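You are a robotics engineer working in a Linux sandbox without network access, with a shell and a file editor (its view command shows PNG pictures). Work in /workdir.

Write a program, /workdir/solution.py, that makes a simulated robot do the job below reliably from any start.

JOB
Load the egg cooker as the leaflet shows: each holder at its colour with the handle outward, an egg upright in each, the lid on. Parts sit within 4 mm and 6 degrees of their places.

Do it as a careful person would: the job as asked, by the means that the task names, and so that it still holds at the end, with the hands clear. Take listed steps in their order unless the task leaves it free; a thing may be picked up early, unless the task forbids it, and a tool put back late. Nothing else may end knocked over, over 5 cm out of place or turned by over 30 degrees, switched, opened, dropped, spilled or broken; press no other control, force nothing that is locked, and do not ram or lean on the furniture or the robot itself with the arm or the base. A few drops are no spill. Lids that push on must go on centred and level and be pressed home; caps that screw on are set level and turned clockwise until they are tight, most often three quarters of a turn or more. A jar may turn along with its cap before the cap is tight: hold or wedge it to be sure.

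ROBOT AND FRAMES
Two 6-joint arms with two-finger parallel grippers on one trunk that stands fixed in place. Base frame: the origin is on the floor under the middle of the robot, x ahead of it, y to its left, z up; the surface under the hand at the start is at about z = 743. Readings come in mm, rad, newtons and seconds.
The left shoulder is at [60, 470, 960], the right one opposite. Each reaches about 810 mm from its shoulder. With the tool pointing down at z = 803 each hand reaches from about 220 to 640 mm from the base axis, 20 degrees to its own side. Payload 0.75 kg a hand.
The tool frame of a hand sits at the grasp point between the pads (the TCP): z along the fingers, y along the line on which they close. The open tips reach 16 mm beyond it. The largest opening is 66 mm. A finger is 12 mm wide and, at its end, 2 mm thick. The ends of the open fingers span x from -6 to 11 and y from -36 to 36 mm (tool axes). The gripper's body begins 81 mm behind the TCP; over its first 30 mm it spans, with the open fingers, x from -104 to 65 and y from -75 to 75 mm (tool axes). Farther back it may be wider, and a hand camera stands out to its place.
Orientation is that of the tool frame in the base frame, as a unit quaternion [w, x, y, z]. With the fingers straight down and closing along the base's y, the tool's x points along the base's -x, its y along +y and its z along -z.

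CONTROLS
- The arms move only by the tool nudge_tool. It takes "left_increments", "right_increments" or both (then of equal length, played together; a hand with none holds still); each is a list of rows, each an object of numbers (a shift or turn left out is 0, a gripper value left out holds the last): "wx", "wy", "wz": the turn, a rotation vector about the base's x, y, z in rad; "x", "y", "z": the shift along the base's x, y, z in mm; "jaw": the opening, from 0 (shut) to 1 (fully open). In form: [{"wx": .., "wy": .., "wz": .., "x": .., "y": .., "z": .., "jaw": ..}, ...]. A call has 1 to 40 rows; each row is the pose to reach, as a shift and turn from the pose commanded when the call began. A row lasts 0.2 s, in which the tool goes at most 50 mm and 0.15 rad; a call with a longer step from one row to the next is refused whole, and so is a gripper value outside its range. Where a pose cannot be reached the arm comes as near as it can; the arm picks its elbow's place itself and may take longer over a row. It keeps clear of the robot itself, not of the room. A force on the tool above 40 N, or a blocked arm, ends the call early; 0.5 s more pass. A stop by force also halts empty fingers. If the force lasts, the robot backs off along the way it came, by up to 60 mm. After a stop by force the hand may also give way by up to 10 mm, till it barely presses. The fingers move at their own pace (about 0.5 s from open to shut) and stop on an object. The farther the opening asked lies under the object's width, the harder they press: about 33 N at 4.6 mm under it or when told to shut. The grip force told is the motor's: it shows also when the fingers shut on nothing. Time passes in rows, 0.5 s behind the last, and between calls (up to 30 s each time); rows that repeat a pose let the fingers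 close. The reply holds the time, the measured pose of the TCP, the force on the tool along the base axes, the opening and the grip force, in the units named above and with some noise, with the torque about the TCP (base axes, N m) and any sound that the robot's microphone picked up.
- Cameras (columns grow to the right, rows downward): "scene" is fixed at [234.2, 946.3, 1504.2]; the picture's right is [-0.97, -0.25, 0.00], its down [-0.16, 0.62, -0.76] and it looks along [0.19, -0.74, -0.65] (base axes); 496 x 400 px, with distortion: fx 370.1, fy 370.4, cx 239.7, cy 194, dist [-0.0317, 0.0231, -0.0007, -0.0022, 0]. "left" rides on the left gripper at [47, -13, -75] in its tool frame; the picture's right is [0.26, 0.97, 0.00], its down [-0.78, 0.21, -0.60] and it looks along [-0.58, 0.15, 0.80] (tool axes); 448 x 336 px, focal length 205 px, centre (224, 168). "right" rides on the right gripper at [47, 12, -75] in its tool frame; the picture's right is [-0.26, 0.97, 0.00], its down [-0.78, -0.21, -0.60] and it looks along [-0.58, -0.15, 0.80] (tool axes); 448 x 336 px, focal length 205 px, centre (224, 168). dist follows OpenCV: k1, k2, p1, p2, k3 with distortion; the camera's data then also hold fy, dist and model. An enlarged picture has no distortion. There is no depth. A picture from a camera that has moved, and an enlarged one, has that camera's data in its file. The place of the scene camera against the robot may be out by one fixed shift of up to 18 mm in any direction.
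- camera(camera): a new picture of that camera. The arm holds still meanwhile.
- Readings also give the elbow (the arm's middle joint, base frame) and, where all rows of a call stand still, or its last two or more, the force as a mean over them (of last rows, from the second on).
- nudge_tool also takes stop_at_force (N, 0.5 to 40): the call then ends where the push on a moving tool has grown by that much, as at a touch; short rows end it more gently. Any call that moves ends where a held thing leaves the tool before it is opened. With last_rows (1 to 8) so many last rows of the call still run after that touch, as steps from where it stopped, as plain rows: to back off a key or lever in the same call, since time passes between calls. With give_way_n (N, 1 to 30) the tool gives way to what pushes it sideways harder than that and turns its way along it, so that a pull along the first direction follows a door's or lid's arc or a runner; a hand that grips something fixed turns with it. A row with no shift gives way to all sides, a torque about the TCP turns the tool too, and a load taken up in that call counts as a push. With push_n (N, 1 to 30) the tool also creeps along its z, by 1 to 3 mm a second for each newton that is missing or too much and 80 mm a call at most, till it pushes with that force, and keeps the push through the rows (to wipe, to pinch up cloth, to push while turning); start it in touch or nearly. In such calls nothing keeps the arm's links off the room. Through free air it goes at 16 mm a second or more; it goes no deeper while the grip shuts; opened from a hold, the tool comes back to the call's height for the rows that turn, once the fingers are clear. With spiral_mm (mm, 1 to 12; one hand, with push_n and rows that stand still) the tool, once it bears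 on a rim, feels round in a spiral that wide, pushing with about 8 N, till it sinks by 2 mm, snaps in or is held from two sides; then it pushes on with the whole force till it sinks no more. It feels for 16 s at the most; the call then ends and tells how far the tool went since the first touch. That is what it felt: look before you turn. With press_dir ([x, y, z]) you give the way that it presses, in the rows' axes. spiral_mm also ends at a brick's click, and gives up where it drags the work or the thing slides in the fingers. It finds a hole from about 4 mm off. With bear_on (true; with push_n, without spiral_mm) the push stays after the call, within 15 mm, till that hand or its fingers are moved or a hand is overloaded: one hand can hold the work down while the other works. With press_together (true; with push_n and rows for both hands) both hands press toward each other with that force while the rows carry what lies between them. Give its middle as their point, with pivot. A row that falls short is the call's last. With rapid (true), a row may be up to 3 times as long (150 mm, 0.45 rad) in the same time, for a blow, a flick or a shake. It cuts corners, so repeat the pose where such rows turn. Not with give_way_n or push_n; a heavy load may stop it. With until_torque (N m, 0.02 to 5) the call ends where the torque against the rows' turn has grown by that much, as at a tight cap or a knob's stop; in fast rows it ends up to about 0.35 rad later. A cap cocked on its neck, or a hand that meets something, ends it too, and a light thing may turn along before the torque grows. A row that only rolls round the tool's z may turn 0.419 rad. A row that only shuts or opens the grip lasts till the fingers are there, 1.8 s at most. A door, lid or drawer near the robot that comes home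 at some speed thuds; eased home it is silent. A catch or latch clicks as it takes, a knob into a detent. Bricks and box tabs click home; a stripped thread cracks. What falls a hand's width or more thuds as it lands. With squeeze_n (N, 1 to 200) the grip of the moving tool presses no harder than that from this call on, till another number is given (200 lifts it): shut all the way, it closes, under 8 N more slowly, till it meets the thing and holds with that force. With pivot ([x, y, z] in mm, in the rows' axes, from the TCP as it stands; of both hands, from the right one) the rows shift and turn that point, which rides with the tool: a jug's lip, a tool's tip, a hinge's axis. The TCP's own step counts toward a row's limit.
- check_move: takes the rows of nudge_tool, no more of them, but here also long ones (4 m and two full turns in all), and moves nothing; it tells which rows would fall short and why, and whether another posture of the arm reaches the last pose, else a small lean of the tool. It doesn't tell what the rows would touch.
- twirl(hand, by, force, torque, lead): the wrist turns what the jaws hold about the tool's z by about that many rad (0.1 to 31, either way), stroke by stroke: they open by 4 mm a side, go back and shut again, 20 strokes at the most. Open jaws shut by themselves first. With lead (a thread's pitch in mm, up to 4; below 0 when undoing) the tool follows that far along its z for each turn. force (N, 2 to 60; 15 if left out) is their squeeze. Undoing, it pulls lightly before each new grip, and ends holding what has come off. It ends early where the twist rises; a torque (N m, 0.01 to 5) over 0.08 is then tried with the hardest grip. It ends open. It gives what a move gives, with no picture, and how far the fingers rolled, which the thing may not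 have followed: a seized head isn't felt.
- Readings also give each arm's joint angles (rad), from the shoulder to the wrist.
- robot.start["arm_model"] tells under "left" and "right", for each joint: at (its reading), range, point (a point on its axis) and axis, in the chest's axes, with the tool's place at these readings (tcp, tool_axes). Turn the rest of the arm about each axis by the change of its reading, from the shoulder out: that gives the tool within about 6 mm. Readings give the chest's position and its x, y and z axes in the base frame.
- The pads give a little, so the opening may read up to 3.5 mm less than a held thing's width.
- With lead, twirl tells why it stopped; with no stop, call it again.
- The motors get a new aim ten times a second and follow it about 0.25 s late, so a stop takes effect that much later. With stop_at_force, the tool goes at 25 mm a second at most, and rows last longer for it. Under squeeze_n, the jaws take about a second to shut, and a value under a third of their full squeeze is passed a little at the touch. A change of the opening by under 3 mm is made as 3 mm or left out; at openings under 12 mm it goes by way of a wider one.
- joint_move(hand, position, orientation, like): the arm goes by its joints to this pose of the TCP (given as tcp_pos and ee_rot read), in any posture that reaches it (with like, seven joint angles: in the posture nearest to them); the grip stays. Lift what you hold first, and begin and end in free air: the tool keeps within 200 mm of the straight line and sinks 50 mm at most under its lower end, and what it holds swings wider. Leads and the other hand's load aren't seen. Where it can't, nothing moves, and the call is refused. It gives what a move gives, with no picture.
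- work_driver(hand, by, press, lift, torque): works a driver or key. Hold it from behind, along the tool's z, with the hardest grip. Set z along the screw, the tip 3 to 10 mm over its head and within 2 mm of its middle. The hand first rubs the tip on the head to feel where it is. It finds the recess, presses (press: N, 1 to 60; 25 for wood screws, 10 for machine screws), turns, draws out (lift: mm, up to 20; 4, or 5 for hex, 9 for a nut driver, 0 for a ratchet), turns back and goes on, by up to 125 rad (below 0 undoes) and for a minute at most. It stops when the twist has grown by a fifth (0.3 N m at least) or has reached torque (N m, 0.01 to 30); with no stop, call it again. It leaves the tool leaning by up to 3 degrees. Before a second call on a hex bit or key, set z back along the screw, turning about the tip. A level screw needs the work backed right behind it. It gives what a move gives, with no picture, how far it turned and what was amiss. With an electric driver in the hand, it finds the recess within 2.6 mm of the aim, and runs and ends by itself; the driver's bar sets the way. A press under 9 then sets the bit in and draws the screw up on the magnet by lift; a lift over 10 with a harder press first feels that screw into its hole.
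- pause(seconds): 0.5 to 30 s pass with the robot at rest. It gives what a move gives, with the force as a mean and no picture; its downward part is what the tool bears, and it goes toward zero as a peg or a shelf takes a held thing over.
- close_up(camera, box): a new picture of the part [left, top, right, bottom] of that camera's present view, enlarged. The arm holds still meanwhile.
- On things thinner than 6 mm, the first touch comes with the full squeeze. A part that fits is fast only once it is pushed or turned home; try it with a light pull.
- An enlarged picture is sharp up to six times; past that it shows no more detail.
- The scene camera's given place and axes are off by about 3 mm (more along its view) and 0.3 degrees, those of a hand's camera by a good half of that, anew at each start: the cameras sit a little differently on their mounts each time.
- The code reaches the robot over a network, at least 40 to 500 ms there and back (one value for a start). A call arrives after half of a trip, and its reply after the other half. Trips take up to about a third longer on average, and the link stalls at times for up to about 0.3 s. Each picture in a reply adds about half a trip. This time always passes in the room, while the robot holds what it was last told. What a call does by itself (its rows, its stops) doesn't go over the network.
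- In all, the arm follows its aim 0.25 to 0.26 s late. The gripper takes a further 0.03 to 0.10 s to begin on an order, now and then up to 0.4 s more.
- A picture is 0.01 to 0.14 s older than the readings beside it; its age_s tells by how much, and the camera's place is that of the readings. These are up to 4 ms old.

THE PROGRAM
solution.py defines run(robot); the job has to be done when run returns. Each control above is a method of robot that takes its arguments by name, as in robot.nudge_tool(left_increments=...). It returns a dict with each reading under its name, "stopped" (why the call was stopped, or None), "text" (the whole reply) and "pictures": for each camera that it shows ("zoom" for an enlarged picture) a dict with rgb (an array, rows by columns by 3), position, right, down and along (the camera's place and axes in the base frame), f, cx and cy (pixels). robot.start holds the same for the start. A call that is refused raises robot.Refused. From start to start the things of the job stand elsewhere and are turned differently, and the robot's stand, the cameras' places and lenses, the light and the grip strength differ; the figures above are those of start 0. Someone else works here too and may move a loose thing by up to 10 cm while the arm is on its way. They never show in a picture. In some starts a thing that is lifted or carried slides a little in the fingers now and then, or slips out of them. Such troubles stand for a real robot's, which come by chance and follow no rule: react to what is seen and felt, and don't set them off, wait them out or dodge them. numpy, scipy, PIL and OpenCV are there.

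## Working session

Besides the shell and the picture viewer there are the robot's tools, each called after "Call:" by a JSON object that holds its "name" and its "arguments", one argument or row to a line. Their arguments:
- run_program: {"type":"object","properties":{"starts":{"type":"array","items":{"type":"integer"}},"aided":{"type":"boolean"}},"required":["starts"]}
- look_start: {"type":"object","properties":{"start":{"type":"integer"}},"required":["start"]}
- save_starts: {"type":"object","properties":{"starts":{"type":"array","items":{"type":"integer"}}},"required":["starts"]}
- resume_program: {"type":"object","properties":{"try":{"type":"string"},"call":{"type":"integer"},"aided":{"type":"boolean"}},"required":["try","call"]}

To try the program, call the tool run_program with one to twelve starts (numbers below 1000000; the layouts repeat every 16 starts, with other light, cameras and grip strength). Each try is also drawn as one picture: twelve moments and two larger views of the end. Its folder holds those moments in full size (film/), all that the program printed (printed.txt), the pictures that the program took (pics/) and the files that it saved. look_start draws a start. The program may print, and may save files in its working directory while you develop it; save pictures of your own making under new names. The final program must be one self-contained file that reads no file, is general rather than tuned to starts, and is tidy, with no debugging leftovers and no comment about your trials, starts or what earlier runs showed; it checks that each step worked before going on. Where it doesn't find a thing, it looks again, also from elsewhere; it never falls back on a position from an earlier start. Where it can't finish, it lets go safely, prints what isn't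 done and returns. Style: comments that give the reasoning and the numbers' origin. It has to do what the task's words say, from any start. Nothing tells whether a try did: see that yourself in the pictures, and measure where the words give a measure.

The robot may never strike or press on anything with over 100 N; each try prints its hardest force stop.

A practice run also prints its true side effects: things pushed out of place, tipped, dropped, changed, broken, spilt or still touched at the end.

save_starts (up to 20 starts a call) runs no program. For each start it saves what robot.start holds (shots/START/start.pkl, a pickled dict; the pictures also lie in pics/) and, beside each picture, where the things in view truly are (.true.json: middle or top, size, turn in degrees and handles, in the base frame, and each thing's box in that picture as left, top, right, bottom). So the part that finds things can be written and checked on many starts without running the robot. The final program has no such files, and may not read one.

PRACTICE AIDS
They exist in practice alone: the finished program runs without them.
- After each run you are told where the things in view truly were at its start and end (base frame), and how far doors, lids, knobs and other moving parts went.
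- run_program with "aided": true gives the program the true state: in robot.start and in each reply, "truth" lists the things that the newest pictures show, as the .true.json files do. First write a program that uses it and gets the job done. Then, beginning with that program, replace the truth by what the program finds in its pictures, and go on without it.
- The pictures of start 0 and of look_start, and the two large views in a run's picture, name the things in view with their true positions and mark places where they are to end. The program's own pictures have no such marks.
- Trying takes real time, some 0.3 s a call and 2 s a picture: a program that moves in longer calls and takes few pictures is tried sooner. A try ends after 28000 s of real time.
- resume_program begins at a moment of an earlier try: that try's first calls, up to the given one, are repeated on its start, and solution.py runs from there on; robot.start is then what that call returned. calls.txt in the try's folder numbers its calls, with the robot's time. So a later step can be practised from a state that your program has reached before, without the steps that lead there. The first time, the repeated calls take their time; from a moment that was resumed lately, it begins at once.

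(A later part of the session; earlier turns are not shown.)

```bash
cd /workdir && ls parts dev runs | head -100 && cat parts/1_geometry.py parts/2_shapes.py
```

```text
dev:
base0.py
base1.py
cal.pkl
f1.py
f2.py
hand.py
m1.py
m2.py
m3.py
m4.py
m5.py
m6.py
m7.py
u.py
vis0.py

parts:
1_geometry.py
2_shapes.py
3_vision.py
4_belief.py

runs:
002_start1
003_start3
005_start3
006_start0
006_start1
006_start2
006_start3
006_start4
006_start5
006_start6
006_start7
007_start19
007_start3
008_start3
008_start8
"""Load the egg cooker in the leaflet's order: guard, grid, six holders, six eggs, lid.

Every part is an edge model that is fitted to enlarged pictures.  All fits feed one Kalman
filter, which also learns the errors of the arms and cameras.  Most places lie beyond the reach
of a hand that points straight down, so grasps and paths are searched for against solid models.
Units: mm, rad, N.  A pose is a 4 x 4 matrix; most functions also take stacks of them.
"""
import itertools

import cv2
import numpy as np
from numpy.linalg import inv, norm
from scipy.spatial.transform import Rotation

DEG = np.pi / 180
SIDES = (-1, 1)


class Trouble(Exception):
    """A step did not go as planned; the message tells what was seen or felt."""


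# ------------------------------------------------------------------------------------ geometry

def twist(step):
    """The pose for a shift and a rotation vector, given as six numbers."""
    step = np.asarray(step, float)
    rows = step.reshape(-1, 6)
    poses = np.tile(np.eye(4), (len(rows), 1, 1))
    poses[:, :3, :3] = Rotation.from_rotvec(rows[:, 3:]).as_matrix()
    poses[:, :3, 3] = rows[:, :3]
    return poses.reshape(step.shape[:-1] + (4, 4))


def untwist(pose):
    return np.concatenate([pose[..., :3, 3],
                           Rotation.from_matrix(pose[..., :3, :3]).as_rotvec()], -1)


def shift(x=0.0, y=0.0, z=0.0):
    offset = np.stack(np.broadcast_arrays(x, y, z), -1)
    poses = np.tile(np.eye(4), offset.shape[:-1] + (1, 1))
    poses[..., :3, 3] = offset
    return poses


def about(axis, angle):
    """The pose turned by `angle` about the axis "x", "y" or "z"."""
    i, j = {"x": (1, 2), "y": (2, 0), "z": (0, 1)}[axis]
    poses = np.tile(np.eye(4), np.shape(angle) + (1, 1))
    poses[..., i, i] = poses[..., j, j] = np.cos(angle)
    poses[..., j, i] = np.sin(angle)
    poses[..., i, j] = -np.sin(angle)
    return poses


def flat(x, y, z, yaw):
    return shift(x, y, z) @ about("z", yaw)


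def moved(pose, points):
    """Points of a frame, expressed in the frame that holds its pose."""
    return points @ np.swapaxes(pose[..., :3, :3], -1, -2) + pose[..., None, :3, 3]


def unit(vectors):
    return vectors / (norm(vectors, axis=-1, keepdims=True) + 1e-12)


def yaw_of(pose):
    return np.arctan2(pose[..., 1, 0], pose[..., 0, 0])


def tilt_of(pose):
    return np.arccos(np.clip(pose[..., 2, 2], -1, 1))


def wrapped(angle, period=2 * np.pi):
    return (angle + period / 2) % period - period / 2


def lattice(*axes):
    """All combinations of the axes' values, one to a row."""
    return np.stack(np.meshgrid(*axes, indexing="ij"), -1).reshape(-1, len(axes))


# -------------------------------------------------------------------------------------- shapes
# An edge sample is nine numbers: its place, its direction and the way to its brighter side
# (zero where that depends on the light).  All sizes were measured in enlarged pictures.

def line(start, end, count, bright=(0, 0, 0)):
    start, end = np.array(start, float), np.array(end, float)
    places = start + np.outer((np.arange(count) + 0.5) / count, end - start)
    return np.c_[places, np.tile(np.r_[unit(end - start), bright], (count, 1))]


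def rectangle(x, y, z, half_x, half_y, spacing, inside=0):
    """A level rectangle; `inside` is 1 if it is brighter than what surrounds it, -1 if darker."""
    count_x, count_y = (max(1, round(2 * half / spacing)) for half in (half_x, half_y))
    edges = []
    for side in SIDES:
        at_x, at_y = x + side * half_x, y + side * half_y
        edges += [line((x - half_x, at_y, z), (x + half_x, at_y, z), count_x,
                       (0, -side * inside, 0)),
                  line((at_x, y - half_y, z), (at_x, y + half_y, z), count_y,
                       (-side * inside, 0, 0))]
    return np.vstack(edges)


def circle(x, y, z, radius, count, inside=0):
    angle = (np.arange(count) + 0.5) * 2 * np.pi / count
    out = np.c_[np.cos(angle), np.sin(angle), np.zeros(count)]
    return np.c_[(x, y, z) + radius * out, np.cross((0, 0, 1), out), -inside * out]


def box(x, y, half_x, half_y, bottom, top):
    return x - half_x, y - half_y, bottom, x + half_x, y + half_y, top


def box_skin(corners, spacing):
    """Points that cover the surface of a box."""
    low, high = np.array(corners[:3], float), np.array(corners[3:], float)
    points = lattice(*(np.linspace(a, b, int(np.ceil((b - a) / spacing)) + 1)
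                       for a, b in zip(low, high)))
    return points[(np.isclose(points, low) | np.isclose(points, high)).any(1)]


def turned_body(radii, heights):
    """The farthest point in given directions of a convex body that is round about z."""
    def farthest(directions):
        level = norm(directions[:, :2], axis=1)
        best = (np.outer(level, radii) + np.outer(directions[:, 2], heights)).argmax(1)
        return np.c_[unit(directions[:, :2]) * np.take(radii, best)[:, None],
                     np.take(heights, best)]
    return farthest


def silhouette(farthest, count, eye):
    """Evenly spread edge samples on the outline of a convex body as seen from `eye`."""
    sight = unit(farthest(np.array([[1.0, 1, 1], [-1, -1, -1]])).mean(0) - eye)
    across = unit(np.cross(sight, np.eye(3)[np.abs(sight).argmin()]))
    angle = np.arange(48) * 2 * np.pi / 48
    fan = np.outer(np.cos(angle), across) + np.outer(np.sin(angle), np.cross(sight, across))
    normals = fan
    for _ in range(2):  # in perspective the grazing rays spread, and the normals lean with them
        rays = farthest(normals) - eye
        normals = unit(fan - np.outer((rays * fan).sum(1) / (rays @ sight), sight))
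    corners = farthest(normals)
    chords = np.roll(corners, -1, 0) - corners
    lengths = norm(np.cross(chords, sight), axis=1) + 1e-9
    run = np.r_[0, np.cumsum(lengths)]
    wanted = (np.arange(count) + 0.5) / count * run[-1]
    index = np.searchsorted(run, wanted) - 1
    places = corners[index] + chords[index] * ((wanted - run[index]) / lengths[index])[:, None]
    along = unit(np.cross((normals + np.roll(normals, -1, 0))[index], places - eye))
    return np.c_[places, along, np.zeros((count, 3))]


class Shape:
    """What a kind of thing looks like (edges, one curved body) and fills (boxes, balls)."""

    def __init__(self, edges=(), boxes=(), balls=(), curved=None, period=2 * np.pi, glass=False):
        self.edges = np.vstack(list(edges) + [np.zeros((0, 9))])
        self.boxes = np.array(boxes, float).reshape(-1, 6)
        self.balls = np.array(balls, float).reshape(-1, 4)
        self.curved = curved    # its farthest-point function and its number of samples
        self.period = period    # the turn about z after which it looks the same; 0 if round
        self.glass = glass
        directions = unit(box_skin((-1, -1, -1, 1, 1, 1), 0.7))
        self.skin = np.vstack([box_skin(corners, 13) for corners in self.boxes]
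                              + [ball[:3] + ball[3] * directions for ball in self.balls])
        self.low, self.high = self.skin.min(0), self.skin.max(0)
        self.corners = lattice(*zip(self.low, self.high))
        self.radius = norm(self.skin[:, :2], axis=1).max()

    def seen_from(self, eye):
        """The edge samples that the shape itself does not hide."""
        edges = self.edges
        if not self.glass:
            edges = edges[~self.hides(edges[:, :3], eye, -0.15)]
        return np.vstack([edges, silhouette(*self.curved, eye)]) if self.curved else edges

    def hides(self, points, eye, grown):
        """Whether the shape, grown by so much, lies between each point and the eye."""
        rays = (eye - points)[:, None] + 1e-9
        near = (self.boxes[:, :3] - grown - points[:, None]) / rays
        far = (self.boxes[:, 3:] + grown - points[:, None]) / rays
        enter, leave = np.minimum(near, far).max(2), np.maximum(near, far).min(2)
        to_ball = self.balls[:, :3] - points[:, None]
        share = np.clip((to_ball * rays).sum(2) / (rays * rays).sum(2), 0, 1)
        miss = norm(to_ball - share[..., None] * rays, axis=2)
        return (((enter < leave) & (leave > 0) & (enter < 1)).any(1)
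                | (miss < self.balls[:, 3] + grown).any(1))

    def distance(self, points):
        """How far each point is from the solid; below zero inside it."""
        nearest = np.full(len(points), np.inf, np.float32)
        columns = np.ascontiguousarray(points.T, np.float32)
        for corners in self.boxes.astype(np.float32):
            gap = np.maximum(corners[:3, None] - columns, columns - corners[3:, None])
            nearest = np.minimum(nearest, norm(np.maximum(gap, 0), axis=0)
                                 + np.minimum(gap.max(0), 0))
        for ball in self.balls.astype(np.float32):
            nearest = np.minimum(nearest, norm(columns - ball[:3, None], axis=0) - ball[3])
        return nearest


# Each shape has its origin in the middle of its underside.  The cooker's x runs along it and its
# y away from the side with the label.
RIM, FLOOR = 105.0, 25.0    # the cooker's rim and the floor of its 204 x 142 mm well
GUARD_PLATE = 11.5          # top of the guard's plate, on which the grid and the holders stand
GRID_WALL = 24.0
RING = 21.0                 # top of a holder's ring plate
KNOB = np.array([0, 28.8, 100.7])   # middle of a holder's 18 x 12 x 26 mm handle
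EGG_IN_RING, EGG_IN_BOARD = 7.4, 6.0    # height of an egg's underside there
EGG_WAIST = 24.5            # height of an egg's widest part
LID_RIB = 5.0               # the ribs under the lid sink so far into the well
COLUMNS, ROW = (70, 0, -70), 39     # the cells, in the leaflet's order of columns
MARK_ROW = 82.5             # the colour marks on the rim


def fin_edges(bottom, top):
    """The 44 x 4 mm fin by which the guard and the grid are carried."""
    return [rectangle(0, 0, top, 22, 2, 5)] + [line((x, y, bottom), (x, y, top), 3)
                                               for x in (-22, 22) for y in (-2, 2)]


def cooker_shape():
    edges = [rectangle(0, 0, RIM, 102, 71, 4, -1), rectangle(0, 0, RIM - 2, 119.8, 91.7, 12),
             rectangle(0, 0, 0, 120, 92, 16)]
    edges += [rectangle(x, side * MARK_ROW, RIM + 0.5, 16, 5.5, 4.5)
              for x in COLUMNS for side in SIDES]
    edges += [line((-100, -92.5, z), (100, -92.5, z), 16) for z in (30.4, 80)]   # the label
    edges += [line((x, -92.5, 30.4), (x, -92.5, 80), 6) for x in (-100, 100)]
    walls = []
    for side in SIDES:   # the upper outer edges are rounded, hence the narrower top layer
        walls += [box(0, side * 81.5, 120, 10.5, 0, RIM - 2), box(side * 111, 0, 9, 71, 0, RIM - 2),
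                  box(0, side * 80, 117, 9, RIM - 3, RIM),
                  box(side * 109.5, 0, 7.5, 71, RIM - 3, RIM)]
    return Shape(edges, walls + [box(0, 0, 102, 71, 0, FLOOR), box(0, 0, 144, 12, 0, 5)])


def guard_shape():
    holes = [circle(9.79 * i, 9.55 * j, GUARD_PLATE, 2.7, 4, -1)
             for i in range(-9, 10, 3) for j in (-6, -4, -2, 2, 4, 6)]
    feet = [box(90 * i, 57 * j, 5, 5, 0, GUARD_PLATE - 2) for i in SIDES for j in SIDES]
    return Shape([rectangle(0, 0, GUARD_PLATE, 100, 69, 4)] + holes + fin_edges(GUARD_PLATE, 34),
                 [box(0, 0, 100, 69, GUARD_PLATE - 2, GUARD_PLATE),
                  box(0, 0, 22, 2, GUARD_PLATE, 34)] + feet, period=np.pi)


def grid_shape():
    edges = fin_edges(29, 52) + [rectangle(0, 0, 29, 28, 12, 8)]
    walls = [box(0, 0, 22, 2, 29, 52), box(0, 0, 28, 12, 22, 29)]
    for y in (-ROW, ROW):
        edges += [rectangle(0, y, GRID_WALL, 99.5, 29.5, 6), rectangle(0, y, 0, 99.5, 29.5, 8, -1)]
        walls += [box(0, y + side * 28.25, 99.5, 1.25, 0, GRID_WALL) for side in SIDES]
        for x in COLUMNS:
            edges += [rectangle(x, y, GRID_WALL, 27, 27, 9), rectangle(x, y, 0, 27, 27, 9, 1)]
            walls += [box(x + side * 28.25, y, 1.25, 27, 0, GRID_WALL) for side in SIDES]
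    return Shape(edges, walls, period=np.pi)


def holder_shape():
    edges = [rectangle(0, 0, RING, 25, 25, 4), rectangle(0, 0, 3, 25, 25, 7),
             circle(0, 0, RING, 19.5, 28)]
    edges += [line((side * 5.9, 23.9, 24), (side * 5.9, 23.9, 86), 8) for side in SIDES]
    solids = [box(0, 0, 25, 25, 0, 3), box(0, 0, 25, 25, RING - 2, RING),
              box(0, 23.9, 5.9, 1.1, 3, 88), box(0, KNOB[1], 9, 6, 88, 114)]
    return Shape(edges, solids,
                 curved=(lambda way: KNOB + np.sign(way) * (6, 3, 10) + 3 * unit(way), 36))


def egg_shape():
    angle = np.linspace(0, np.pi, 120)
    radii = 21.37 * np.abs(np.sin(angle)) ** 1.07 * (1 + 0.15 * np.cos(angle))
    balls = [(0, 0, 20, 19.8), (0, 0, 25, 21.5), (0, 0, 34, 19), (0, 0, 43, 13.7)]
    return Shape(balls=balls, curved=(turned_body(radii, 28.5 * (1 - np.cos(angle))), 64),
                 period=0)


def lid_shape():
    edges = [rectangle(0, 0, 7.5, 114, 58, 6)]
    edges += [rectangle(side * 97.5, 0, LID_RIB, 3, 50, 8, 1) for side in SIDES]
    solids = [box(0, 0, 114, 58, LID_RIB, 9), box(0, 0, 9, 9, 9, 32)]
    solids += [box(side * 97.5, 0, 2.5, 50, 0, LID_RIB) for side in SIDES]
    knob = turned_body((8.5, 10.2, 10.9, 10.9, 10.2, 8.5), (20, 20.7, 22.4, 29.6, 31.3, 32))
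    return Shape(edges, solids, curved=(knob, 32), period=np.pi, glass=True)


def board_shape():
    holes = [circle(x, y, 20, 18, 8) for x in (-33, 33) for y in (-66, 0, 66)]
    return Shape([rectangle(0, 0, 20, 66, 100, 6), rectangle(0, 0, 0, 66, 100, 8)] + holes,
                 [box(0, 0, 66, 100, 0, 20)], period=np.pi)


def leaflet_shape():
    """A 420 x 302 mm card that leans back by 30 degrees, with the frames round its drawings."""
    def at(x, up):
        return x, up * np.sin(30 * DEG), up * np.cos(30 * DEG)
    edges = [line(at(-201, up), at(201, up), 20) for up in (0, 96, 184, 272, 302)]
    edges += [line(at(x, 8), at(x, 272), 16) for x in (-210, 0, 210)]
    edges += [line(at(x, 96), at(x, 272), 10) for x in (-100.5, 100.5)]
    steps = [(-210, at(0, up + 20)[1], at(0, up)[2], 210, 170, at(0, up + 20)[2])
             for up in range(0, 300, 20)]
    return Shape(edges, steps)


COOKER, GUARD, GRID, HOLDER = cooker_shape(), guard_shape(), grid_shape(), holder_shape()
EGG, LID, BOARD, LEAFLET = egg_shape(), lid_shape(), board_shape(), leaflet_shape()
NAMES = {COOKER: "cooker", LEAFLET: "leaflet", GUARD: "element guard", GRID: "holder grid",
         LID: "lid", BOARD: "egg board", HOLDER: "holder", EGG: "egg"}
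# The plate that carries the robot's shoulders, in the base frame.  It overhangs the table.
PEDESTAL = Shape(boxes=[(120, -605, 775, 180, 605, 835)])

# A finger in cross-sections: tool z, its x from and to, and its inner and outer face counted from
# half the opening.  The inner faces lean, so flat things are held by the very tips.
FINGER = np.array([(16, -3, 9, 0, 2), (0, -8, 12, 1.2, 8), (-15, -14, 15, 2.3, 14),
                   (-30, -19, 18, 3.4, 21), (-38, -22, 21, 4, 23.5), (-47, -25, 27, 4.7, 25.5),
                   (-57, -28, 28, 5.5, 26.5), (-66, -21, 21, 6, 26.5), (-73, -21, 21, 6.5, 26.5)])
TIP = np.array([3.0, 0, 16])    # midway between the finger tips, in the tool frame
# The rest of the hand: rail, its top plate, hand camera, the housing opposite, neck and wrist.
HAND = np.vstack([box_skin(box(0, 0, 19, 77, -100, -73), 9),
                  box_skin(box(0, 0, 34, 45, -104, -95), 13),
                  box_skin(box(52, 0, 13, 26, -96, -74), 9),
                  box_skin(box(-88, 0, 27, 27, -138, -93), 11),
                  box_skin(box(-14, 0, 28, 20, -135, -88), 14),
                  box_skin(box(0, 0, 30, 30, -225, -135), 16)])


def finger_sections(opening, heights):
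    """Points round both fingers at the given tool heights: [finger, height, point, xyz]."""
    low, high, inner, outer = (np.interp(-heights, -FINGER[:, 0], column)
                               for column in FINGER.T[1:])
    ring = [np.c_[low + (high - low) * share, face + opening / 2, heights]
            for face in (inner, outer) for share in (0, 1 / 3, 2 / 3, 1)]
    return np.stack(ring, 1) * np.array([[1, -1, 1], [1, 1, 1]])[:, None, None]


def finger_skin(opening):
    return finger_sections(opening, np.linspace(16, -73, 19)).reshape(-1, 3)
```

```bash
cd /workdir && cat parts/3_vision.py parts/4_belief.py
```

```text
# -------------------------------------------------------------------------------------- vision

def camera_pose(picture):
    pose = shift(*picture["position"])
    axes = np.c_[picture["right"], picture["down"], picture["along"]]
    pose[:3, :3] = Rotation.from_matrix(axes).as_matrix()
    return pose


def sample(image, pixels, method=cv2.INTER_LINEAR, border=cv2.BORDER_CONSTANT):
    """The image's values at a table of pixel positions."""
    return cv2.remap(image, np.asarray(pixels, np.float32), None, method, borderMode=border)


class View:
    """An undistorted picture.  Poses given to it are those of a shape in the camera's frame.

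    `blockers` are pairs of a shape and its pose that may hide the shape looked for.
    """

    def __init__(self, rgb, focal, centre, camera):
        self.image = cv2.GaussianBlur(np.asarray(rgb, np.float32), (0, 0), 0.7)
        self.focal, self.camera = focal, camera
        self.centre = np.float32(centre) - 0.5   # OpenCV counts from a pixel's middle
        self.free = np.zeros(rgb.shape[:2], np.uint8)
        self.free[3:-3, 3:-3] = 1
        self.fields = {}

    def pixels(self, points):
        return points[..., :2] * (self.focal / np.maximum(points[..., 2:], 1)) + self.centre

    def cover(self, points, margin):
        """Leave out of all fits what the convex hull of these points covers."""
        hull = cv2.convexHull(np.clip(self.pixels(points), -2e4, 2e4).astype(np.int32))
        cv2.fillConvexPoly(self.free, hull, 0)
        cv2.polylines(self.free, [hull], True, 0, 2 * int(margin) + 1)

    def visible(self, shape, pose, blockers, in_picture=True):
        edges = shape.seen_from(inv(pose)[:3, 3])
        if in_picture:
            places = self.pixels(moved(pose, edges[:, :3]))
            edges = edges[sample(self.free, places[None], cv2.INTER_NEAREST)[0] > 0]
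        return edges[~self.blocked(moved(pose, edges[:, :3]), blockers)]

    @staticmethod
    def blocked(points, blockers):
        hidden = np.zeros(len(points), bool)
        for shape, pose in blockers:
            middle = moved(pose, shape.corners).mean(0)
            if (norm(np.cross(unit(points), middle), axis=1) < norm(shape.high - shape.low) / 2).any():
                back = inv(pose)
                hidden |= shape.hides(moved(back, points), back[:3, 3], 0.5)
        return hidden

    def normals(self, pose, edges):
        """Each sample's pixel, its normal in the picture and the sign of its brighter side."""
        places = self.pixels(moved(pose, edges[:, :3]))
        along, bright = (self.pixels(moved(pose, edges[:, :3] + 0.1 * edges[:, k:k + 3])) - places
                         for k in (3, 6))
        normals = unit(along)[:, ::-1] * (-1, 1)
        return places, normals, np.sign((bright * normals).sum(1))

    def field(self, blur):
        """Edge directions as (cos, sin) of the doubled angle, spread over `blur` pixels.

        Returns the field and the factor by which it is smaller than the picture.
        """
        level = max(0, round(2 * np.log2(blur)))
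        if not self.fields:
            smooth = cv2.GaussianBlur(self.image, (0, 0), 0.8)
            dx, dy = cv2.Sobel(smooth, -1, 1, 0, scale=1 / 8), cv2.Sobel(smooth, -1, 0, 1, scale=1 / 8)
            doubled = np.dstack([(dx * dx - dy * dy).sum(2), 2 * (dx * dy).sum(2)])
            # Edges count alike whatever their contrast, once it is well over the grain.
            self.fields["sharp"] = doubled * (self.free / (norm(doubled, axis=2) + 12))[..., None]
        if level not in self.fields:
            blur = 2 ** (level / 2)
            scale = min(1, 1.5 / blur)
            small = cv2.resize(self.fields["sharp"], None, fx=scale, fy=scale,
                               interpolation=cv2.INTER_AREA)
            self.fields[level] = cv2.GaussianBlur(small, (0, 0), blur * scale) * (1 + blur / 2), scale
        return self.fields[level]

    def agreement(self, pose, edges, points, blur):
        """How well the picture's edges agree with each set of `points`: `edges` moved a little."""
        field, scale = self.field(blur)
        normal_x, normal_y = self.normals(pose, edges)[1].T
        wanted = np.c_[normal_x ** 2 - normal_y ** 2, 2 * normal_x * normal_y].astype(np.float32)
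        found = sample(field, (self.pixels(points) + 0.5) * scale - 0.5)
        return found.reshape(len(points), -1) @ wanted.ravel() / len(edges)

    def seek(self, shape, pose, spread, blockers):
        """The best of many poses drawn round `pose` with the covariance `spread`."""
        edges = self.visible(shape, pose, blockers, in_picture=False)
        if len(edges) < 10:
            return pose
        edges = edges[::1 + len(edges) // 150]
        steps = np.random.default_rng(0).normal(size=(3000, 6)) @ np.linalg.cholesky(spread).T
        steps[0] = 0
        for scale in (1.3, 0.5, 0.2, 0.08):
            points = moved(pose @ twist(scale * steps), edges[:, :3])
            scatter = np.median(norm(self.pixels(points[:100]) - self.pixels(points[0]), axis=2))
            if scatter < 2:
                break
            doubt = 0.004 * scale ** 2 * (steps @ inv(spread) * steps).sum(1)
            score = self.agreement(pose, edges, points, max(1, scatter / 6)) - doubt
            pose = pose @ twist(scale * steps[score.argmax()])
        return pose

    def nearest_edges(self, pose, edges, reach):
        """Search along each sample's normal: the edge's pixel, the normal, and if there is one."""
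        places, normals, signs = self.normals(pose, edges)
        offsets = np.arange(-reach - 1, reach + 1.01, 0.5)
        track = places[:, None] + offsets[:, None] * normals[:, None]
        sideways = (normals[:, ::-1] * (-1, 1))[:, None]
        left, middle, right = (sample(self.image, track + k * sideways, cv2.INTER_CUBIC,
                                      cv2.BORDER_REPLICATE) for k in (-1.5, 0, 1.5))
        profile = (left + middle + right) / 3
        slope = profile[:, 2:] - profile[:, :-2]
        strength = np.where(signs[:, None] == 0, np.sqrt((slope ** 2).mean(2)),
                            slope.mean(2) * signs[:, None])
        before, here, after = strength[:, :-2], strength[:, 1:-1], strength[:, 2:]
        askew = np.sqrt(((right - left)[:, 2:-2] ** 2).mean(2)) / 3
        # A peak of over 2 grey levels a pixel that runs within about 30 degrees of the model's edge.
        peak = (here > before) & (here >= after) & (here > 2) & (askew < 0.6 * here)
        merit = peak * np.abs(here) ** 0.5 * np.exp(-(offsets[2:-2] / reach) ** 2)
        best = np.arange(len(edges)), merit.argmax(1)
        bend = np.minimum(before[best] - 2 * here[best] + after[best], -1e-6)
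        offset = offsets[2:-2][best[1]] + np.clip(0.25 * (before[best] - after[best]) / bend, -1, 1)
        return places + offset[:, None] * normals, normals, peak[best]

    def fit(self, shape, start, expected, spread, blockers):
        """Move the shape from `start` onto the picture's edges, given where it is expected.

        Returns the pose, the information matrix that the edges add, the share of the visible
        samples that lie on an edge, and their number.
        """
        pose, prior = start, inv(spread)
        per_mm = self.focal / max(moved(start, shape.corners)[:, 2].mean(), 60)
        tolerance = max(1.1, 0.6 * per_mm)   # the models are good to about 0.6 mm
        for reach in np.ceil(np.array([6, 3.5, 2, 2]) * tolerance):
            edges = self.visible(shape, pose, blockers)
            if len(edges) < 10:
                return pose, np.zeros((6, 6)), 0.0, 0
            targets, normals, found = self.nearest_edges(pose, edges, reach)
            for width in reach * np.array([0.5, 0.4, 0.3, 0.25]):
                points = moved(pose, edges[:, :3])
                misses = ((targets - self.pixels(points)) * normals).sum(1)
                depth = points[:, 2:]
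                pull = np.c_[normals, -(normals * points[:, :2] / depth).sum(1)] * self.focal / depth
                pull = pull @ pose[:3, :3]
                slopes = np.c_[pull, np.cross(edges[:, :3], pull)]
                # Robust weights; neighbouring samples err alike, so each counts for a third.
                weights = found / (1 + (misses / width) ** 2) ** 2 / (3 * (tolerance / 2) ** 2)
                information = slopes.T @ (slopes * weights[:, None])
                gradient = slopes.T @ (weights * misses) - prior @ untwist(inv(expected) @ pose)
                pose = pose @ twist(np.linalg.solve(information + prior, gradient))
        hits = int((found & (np.abs(misses) < tolerance)).sum())
        return pose, information, hits / len(edges), hits

    def colour(self, points, blockers=()):
        """The median colour at those of the points that can be seen, or None."""
        places = self.pixels(points)[None]
        seen = (sample(self.free, places, cv2.INTER_NEAREST)[0] > 0) & ~self.blocked(points, blockers)
        return np.median(sample(self.image, places)[0, seen], 0) if seen.mean() > 0.3 else None


def colour_name(colour, metal):
    """Name a handle's or a mark's colour; bare metal beside it tells the light's cast and strength."""
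    if colour is None or metal is None:
        return None
    relative = (colour + 1) / (metal + 1)
    hue, saturation, value = cv2.cvtColor(np.float32([[relative]]), cv2.COLOR_RGB2HSV)[0, 0]
    if saturation < 0.3 or value * saturation < 0.13:
        return "white" if value > 0.65 else "black"
    hues = {"red": 0, "yellow": 52, "green": 125, "blue": 215}
    return min(hues, key=lambda name: abs(wrapped(hue - hues[name], 360)))


# ------------------------------------------------------------------------------ what is where

class Belief:
    """A Kalman filter over the errors of all frames, six numbers to a frame."""

    def __init__(self):
        self.errors = np.zeros(0)
        self.covariance = np.zeros((0, 0))

    def new_slot(self):
        self.errors = np.pad(self.errors, (0, 6))
        self.covariance = np.pad(self.covariance, (0, 6))
        return np.arange(len(self.errors) - 6, len(self.errors))

    def predict(self, camera, frame):
        """The frame's pose as the camera should see it, and its derivatives by the errors."""
        expected = inv(camera.pose) @ frame.pose
        slopes = np.zeros((6, len(self.errors)))
        for index in np.union1d(camera.slots(), frame.slots()):
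            self.errors[index] += 1e-5
            slopes[:, index] = untwist(inv(camera.pose @ expected) @ frame.pose) / 1e-5
            self.errors[index] -= 1e-5
        return expected, slopes

    def correct(self, slopes, spread, step, information):
        """Take in a fit that moved a predicted pose with covariance `spread` by `step`."""
        gain = self.covariance @ slopes.T @ inv(spread)
        self.errors += gain @ step
        self.covariance -= gain @ (spread - inv(inv(spread) + information)) @ gain.T
        self.covariance = (self.covariance + self.covariance.T) / 2


def doubt(level, height, tilt, yaw):
    """Standard deviations of a pose's six numbers, from mm and degrees."""
    return np.array([level, level, height, tilt * DEG, tilt * DEG, yaw * DEG])


class Frame:
    """A pose relative to a parent frame (None for the base), with an error that is estimated."""

    def __init__(self, belief, parent, base, deviation):
        self.belief, self.slot = belief, belief.new_slot()
        self.parent, self.base = parent, base
        self.fade(0, deviation)

    @property
    def local(self):
        return self.base @ twist(self.belief.errors[self.slot])

    @property
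    def pose(self):
        return self.parent.pose @ self.local if self.parent else self.local

    def slots(self):
        return np.r_[self.parent.slots(), self.slot] if self.parent else self.slot

    def attach(self, parent, pose, deviation):
        """From now on the frame rides on `parent`, starting from `pose` in the base frame."""
        self.parent, self.base = parent, inv(parent.pose) @ pose
        self.fade(0, deviation)

    def loosen(self, deviation):
        self.belief.covariance[self.slot, self.slot] += np.square(deviation)

    def fade(self, kept, deviation):
        """Forget the error's estimate but for the share `kept`."""
        self.belief.errors[self.slot] *= kept
        self.belief.covariance[self.slot] *= kept
        self.belief.covariance[:, self.slot] *= kept
        self.loosen(np.sqrt(1 - kept ** 2) * deviation)


class Thing(Frame):
    def __init__(self, shape, parent, pose, deviation, colour=None):
        super().__init__(parent.belief, parent, inv(parent.pose) @ pose, deviation)
        self.shape, self.colour = shape, colour

    def __str__(self):
        return f"{self.colour} holder" if self.colour else NAMES[self.shape]


WORK_AREA = (190, -720, 950, 860)   # x and y from and to: what the arms reach, and a little more
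FIT_NOISE = doubt(0.2, 0.3, 0.15, 0.1)  # what the models' own errors leave open in one picture
GOOD_FIT = 0.55     # share of samples on an edge; clutter gives up to 0.45, a true fit 0.6 or more


class World:
    """The things found so far, and the means to find and follow them in pictures."""

    def __init__(self):
        self.belief = Belief()
        self.table = Frame(self.belief, None, shift(z=743), doubt(0, 10, 0, 0))
        self.things = []

    def all(self, shape):
        return [thing for thing in self.things if thing.shape is shape]

    @property
    def height(self):
        return self.table.pose[2, 3]

    def blockers(self, view, but=None):
        back = inv(view.camera.pose)
        return [(thing.shape, back @ thing.pose) for thing in self.things if thing is not but]

    def share_in_view(self, view, thing):
        pose = inv(view.camera.pose) @ thing.pose
        return (len(view.visible(thing.shape, pose, self.blockers(view, thing)))
                / len(thing.shape.seen_from(inv(pose)[:3, 3])))

    def observe(self, view, thing, seek=True):
        """Correct all estimates by a picture of the thing; False if it is not where expected."""
        expected, slopes = self.belief.predict(view.camera, thing)
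        spread = slopes @ self.belief.covariance @ slopes.T + np.diag(FIT_NOISE ** 2)
        # Distance comes from apparent size, which blur and bevels falsify by about 0.15 mm a side.
        sight = inv(expected)[:3, 3] * 0.15 / thing.shape.radius
        spread[:3, :3] += np.outer(sight, sight)
        blockers = self.blockers(view, thing)
        starts = [expected] + ([view.seek(thing.shape, expected, spread, blockers)] if seek else [])
        if np.allclose(starts[0], starts[-1]):
            starts = starts[:1]
        pose, information, quality, hits = max(
            (view.fit(thing.shape, start, expected, spread, blockers) for start in starts),
            key=lambda fit: fit[3])
        step = untwist(inv(expected) @ pose)
        surprise = step @ inv(spread) @ step
        debug_fit(view, thing, pose, blockers, quality, hits, step, surprise)  # DEBUG
        if quality < GOOD_FIT or hits < 20 or surprise > 40:   # 6 is usual for six numbers
            return False
        self.belief.correct(slopes, spread, step, information)
        return True

    def candidates(self, view, shape, area):
        """Upright poses on the table at which the picture resembles the shape, best first."""
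        back, blockers = inv(view.camera.pose), self.blockers(view)
        step = 4 if shape.radius < 60 else 6 if shape.radius < 200 else 9
        yaws = np.arange(0, shape.period or 1e-3, 1.5 * step / shape.radius)
        side = 24 * step    # within a patch this wide the shape shows the same edges
        offsets = lattice(np.arange(0, side, step) - side / 2, np.arange(0, side, step) - side / 2, [0])
        found = []
        for x, y in lattice(np.arange(area[0], area[2], side), np.arange(area[1], area[3], side)):
            middle = np.array([x + side / 2, y + side / 2, self.height])
            places = middle + offsets
            above = places + (0, 0, min(shape.high[2], 30))
            usable = sample(view.free, view.pixels(moved(back, above))[None], cv2.INTER_NEAREST)[0] > 0
            for thing in self.things:
                if thing.shape is not BOARD or shape is not EGG:
                    local = moved(inv(thing.pose), places + (0, 0, 10))
                    usable &= ((local < thing.shape.low) | (local > thing.shape.high)).any(1) \
                        | (shape is BOARD and thing.shape is EGG)
            if not usable.any():
                continue
            places, slides = places[usable], np.float32(offsets[usable] @ back[:3, :3].T)
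            for yaw in yaws:
                pose = back @ flat(*middle, yaw)
                edges = shape.seen_from(inv(pose)[:3, 3])
                edges = edges[np.linspace(0, len(edges) - 1, 64).astype(int)]
                points = np.float32(moved(pose, edges[:, :3])) + slides[:, None]
                blur = 0.55 * step * view.focal / max(pose[2, 3], 100)
                scores = view.agreement(pose, edges, points, blur)
                best = np.argsort(-scores)[:2 if shape.period else 60]
                found += [(scores[k], *places[k], yaw) for k in best]
        chosen = []
        for score, x, y, z, yaw in sorted(found, reverse=True)[:3000]:
            if all(np.hypot(x - a, y - b) > 2.5 * step
                   or abs(wrapped(yaw - c, shape.period or 1)) * shape.radius > 5 * step
                   for a, b, c in chosen):
                chosen.append((x, y, yaw))
                yield flat(x, y, z, yaw), blockers

    def discover(self, view, shape, wanted, area=WORK_AREA):
        """Add up to `wanted` things of this shape that stand on the table and are not yet known."""
        back = inv(view.camera.pose)
        spread = np.diag(doubt(8, 4, 0.3, 8) ** 2)
        fits = []
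        for pose, blockers in itertools.islice(self.candidates(view, shape, area), 8 + 8 * wanted):
            start = view.seek(shape, back @ pose, spread / 6, blockers)
            fits.append(view.fit(shape, start, back @ pose, spread, blockers))
        added = []
        for pose, _, _, _ in sorted(fits, key=lambda fit: -fit[2] * fit[3]):
            if len(added) == wanted:
                break
            # Those taken meanwhile may hide parts of this one, so it is judged anew.
            pose, _, quality, hits = view.fit(shape, pose, pose, spread / 9, self.blockers(view))
            needed = 0.3 * len(shape.seen_from(inv(pose)[:3, 3]))
            debug_cand(view, shape, pose, quality, hits, needed)  # DEBUG
            if quality >= GOOD_FIT and hits >= needed:
                added += self.admit(view, shape, pose)
        return added

    def admit(self, view, shape, pose):
        """Make a thing of a fit if its colour is right and its place is free; [] or [thing]."""
        blockers, colour, height = self.blockers(view), None, self.height
        found = view.camera.pose @ pose
        if shape is HOLDER:
            colour = colour_name(
                view.colour(moved(pose, KNOB + lattice((-3, 3), (-2, 2), (-6, 0, 6))), blockers),
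                view.colour(moved(pose, circle(0, 0, RING, 23, 12)[:, :3]), blockers))
            if colour is None or colour in [thing.colour for thing in self.things]:
                return []
        if shape is EGG:
            shell = view.colour(moved(pose, lattice((-8, 0, 8), (-8, 0, 8), (26, 38))), blockers)
            if shell is None or shell[0] < 80 or shell[0] < 1.15 * shell[2]:   # brown and lit
                return []
            if any((np.abs((inv(board.pose) @ found)[:2, 3]) < BOARD.high[:2]).all()
                   for board in self.all(BOARD)):
                height += EGG_IN_BOARD
        eye = view.camera.pose[:3, 3]   # slide it along the line of sight onto what it stands on
        place = eye + (found[:3, 3] - eye) * (height - eye[2]) / (found[2, 3] - eye[2])
        standing = flat(*place, yaw_of(found))
        others = [thing for thing in self.things if {thing.shape, shape} != {EGG, BOARD}]
        if clearance(moved(standing, shape.skin)[None], others)[0] < -4 or any(
                norm(thing.pose[:3, 3] - place) < 30 for thing in others):
            return []
        thing = Thing(shape, self.table, standing, doubt(30, 0.3, 0.1, 10), colour)
        if not self.observe(view, thing, seek=False):
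            return []
        self.things.append(thing)
        return [thing]


def clearance(points, things, limit=25.0):
    """For each set of points, its least distance from the things' solids, up to `limit`."""
    flat_points = points.reshape(-1, 3)
    x, y, z = np.ascontiguousarray(flat_points.T, np.float32)
    nearest = np.full(len(flat_points), limit, np.float32)
    for shape, pose in [(thing.shape, thing.pose) for thing in things] + [(PEDESTAL, np.eye(4))]:
        corners = moved(pose, shape.corners)
        low, high = corners.min(0) - limit, corners.max(0) + limit
        near = np.flatnonzero((z < high[2]) & (x > low[0]) & (x < high[0])
                              & (y > low[1]) & (y < high[1]))
        if len(near):
            nearest[near] = np.minimum(nearest[near],
                                       shape.distance(moved(inv(pose), flat_points[near])))
    return nearest.reshape(points.shape[:-1]).min(-1)
```

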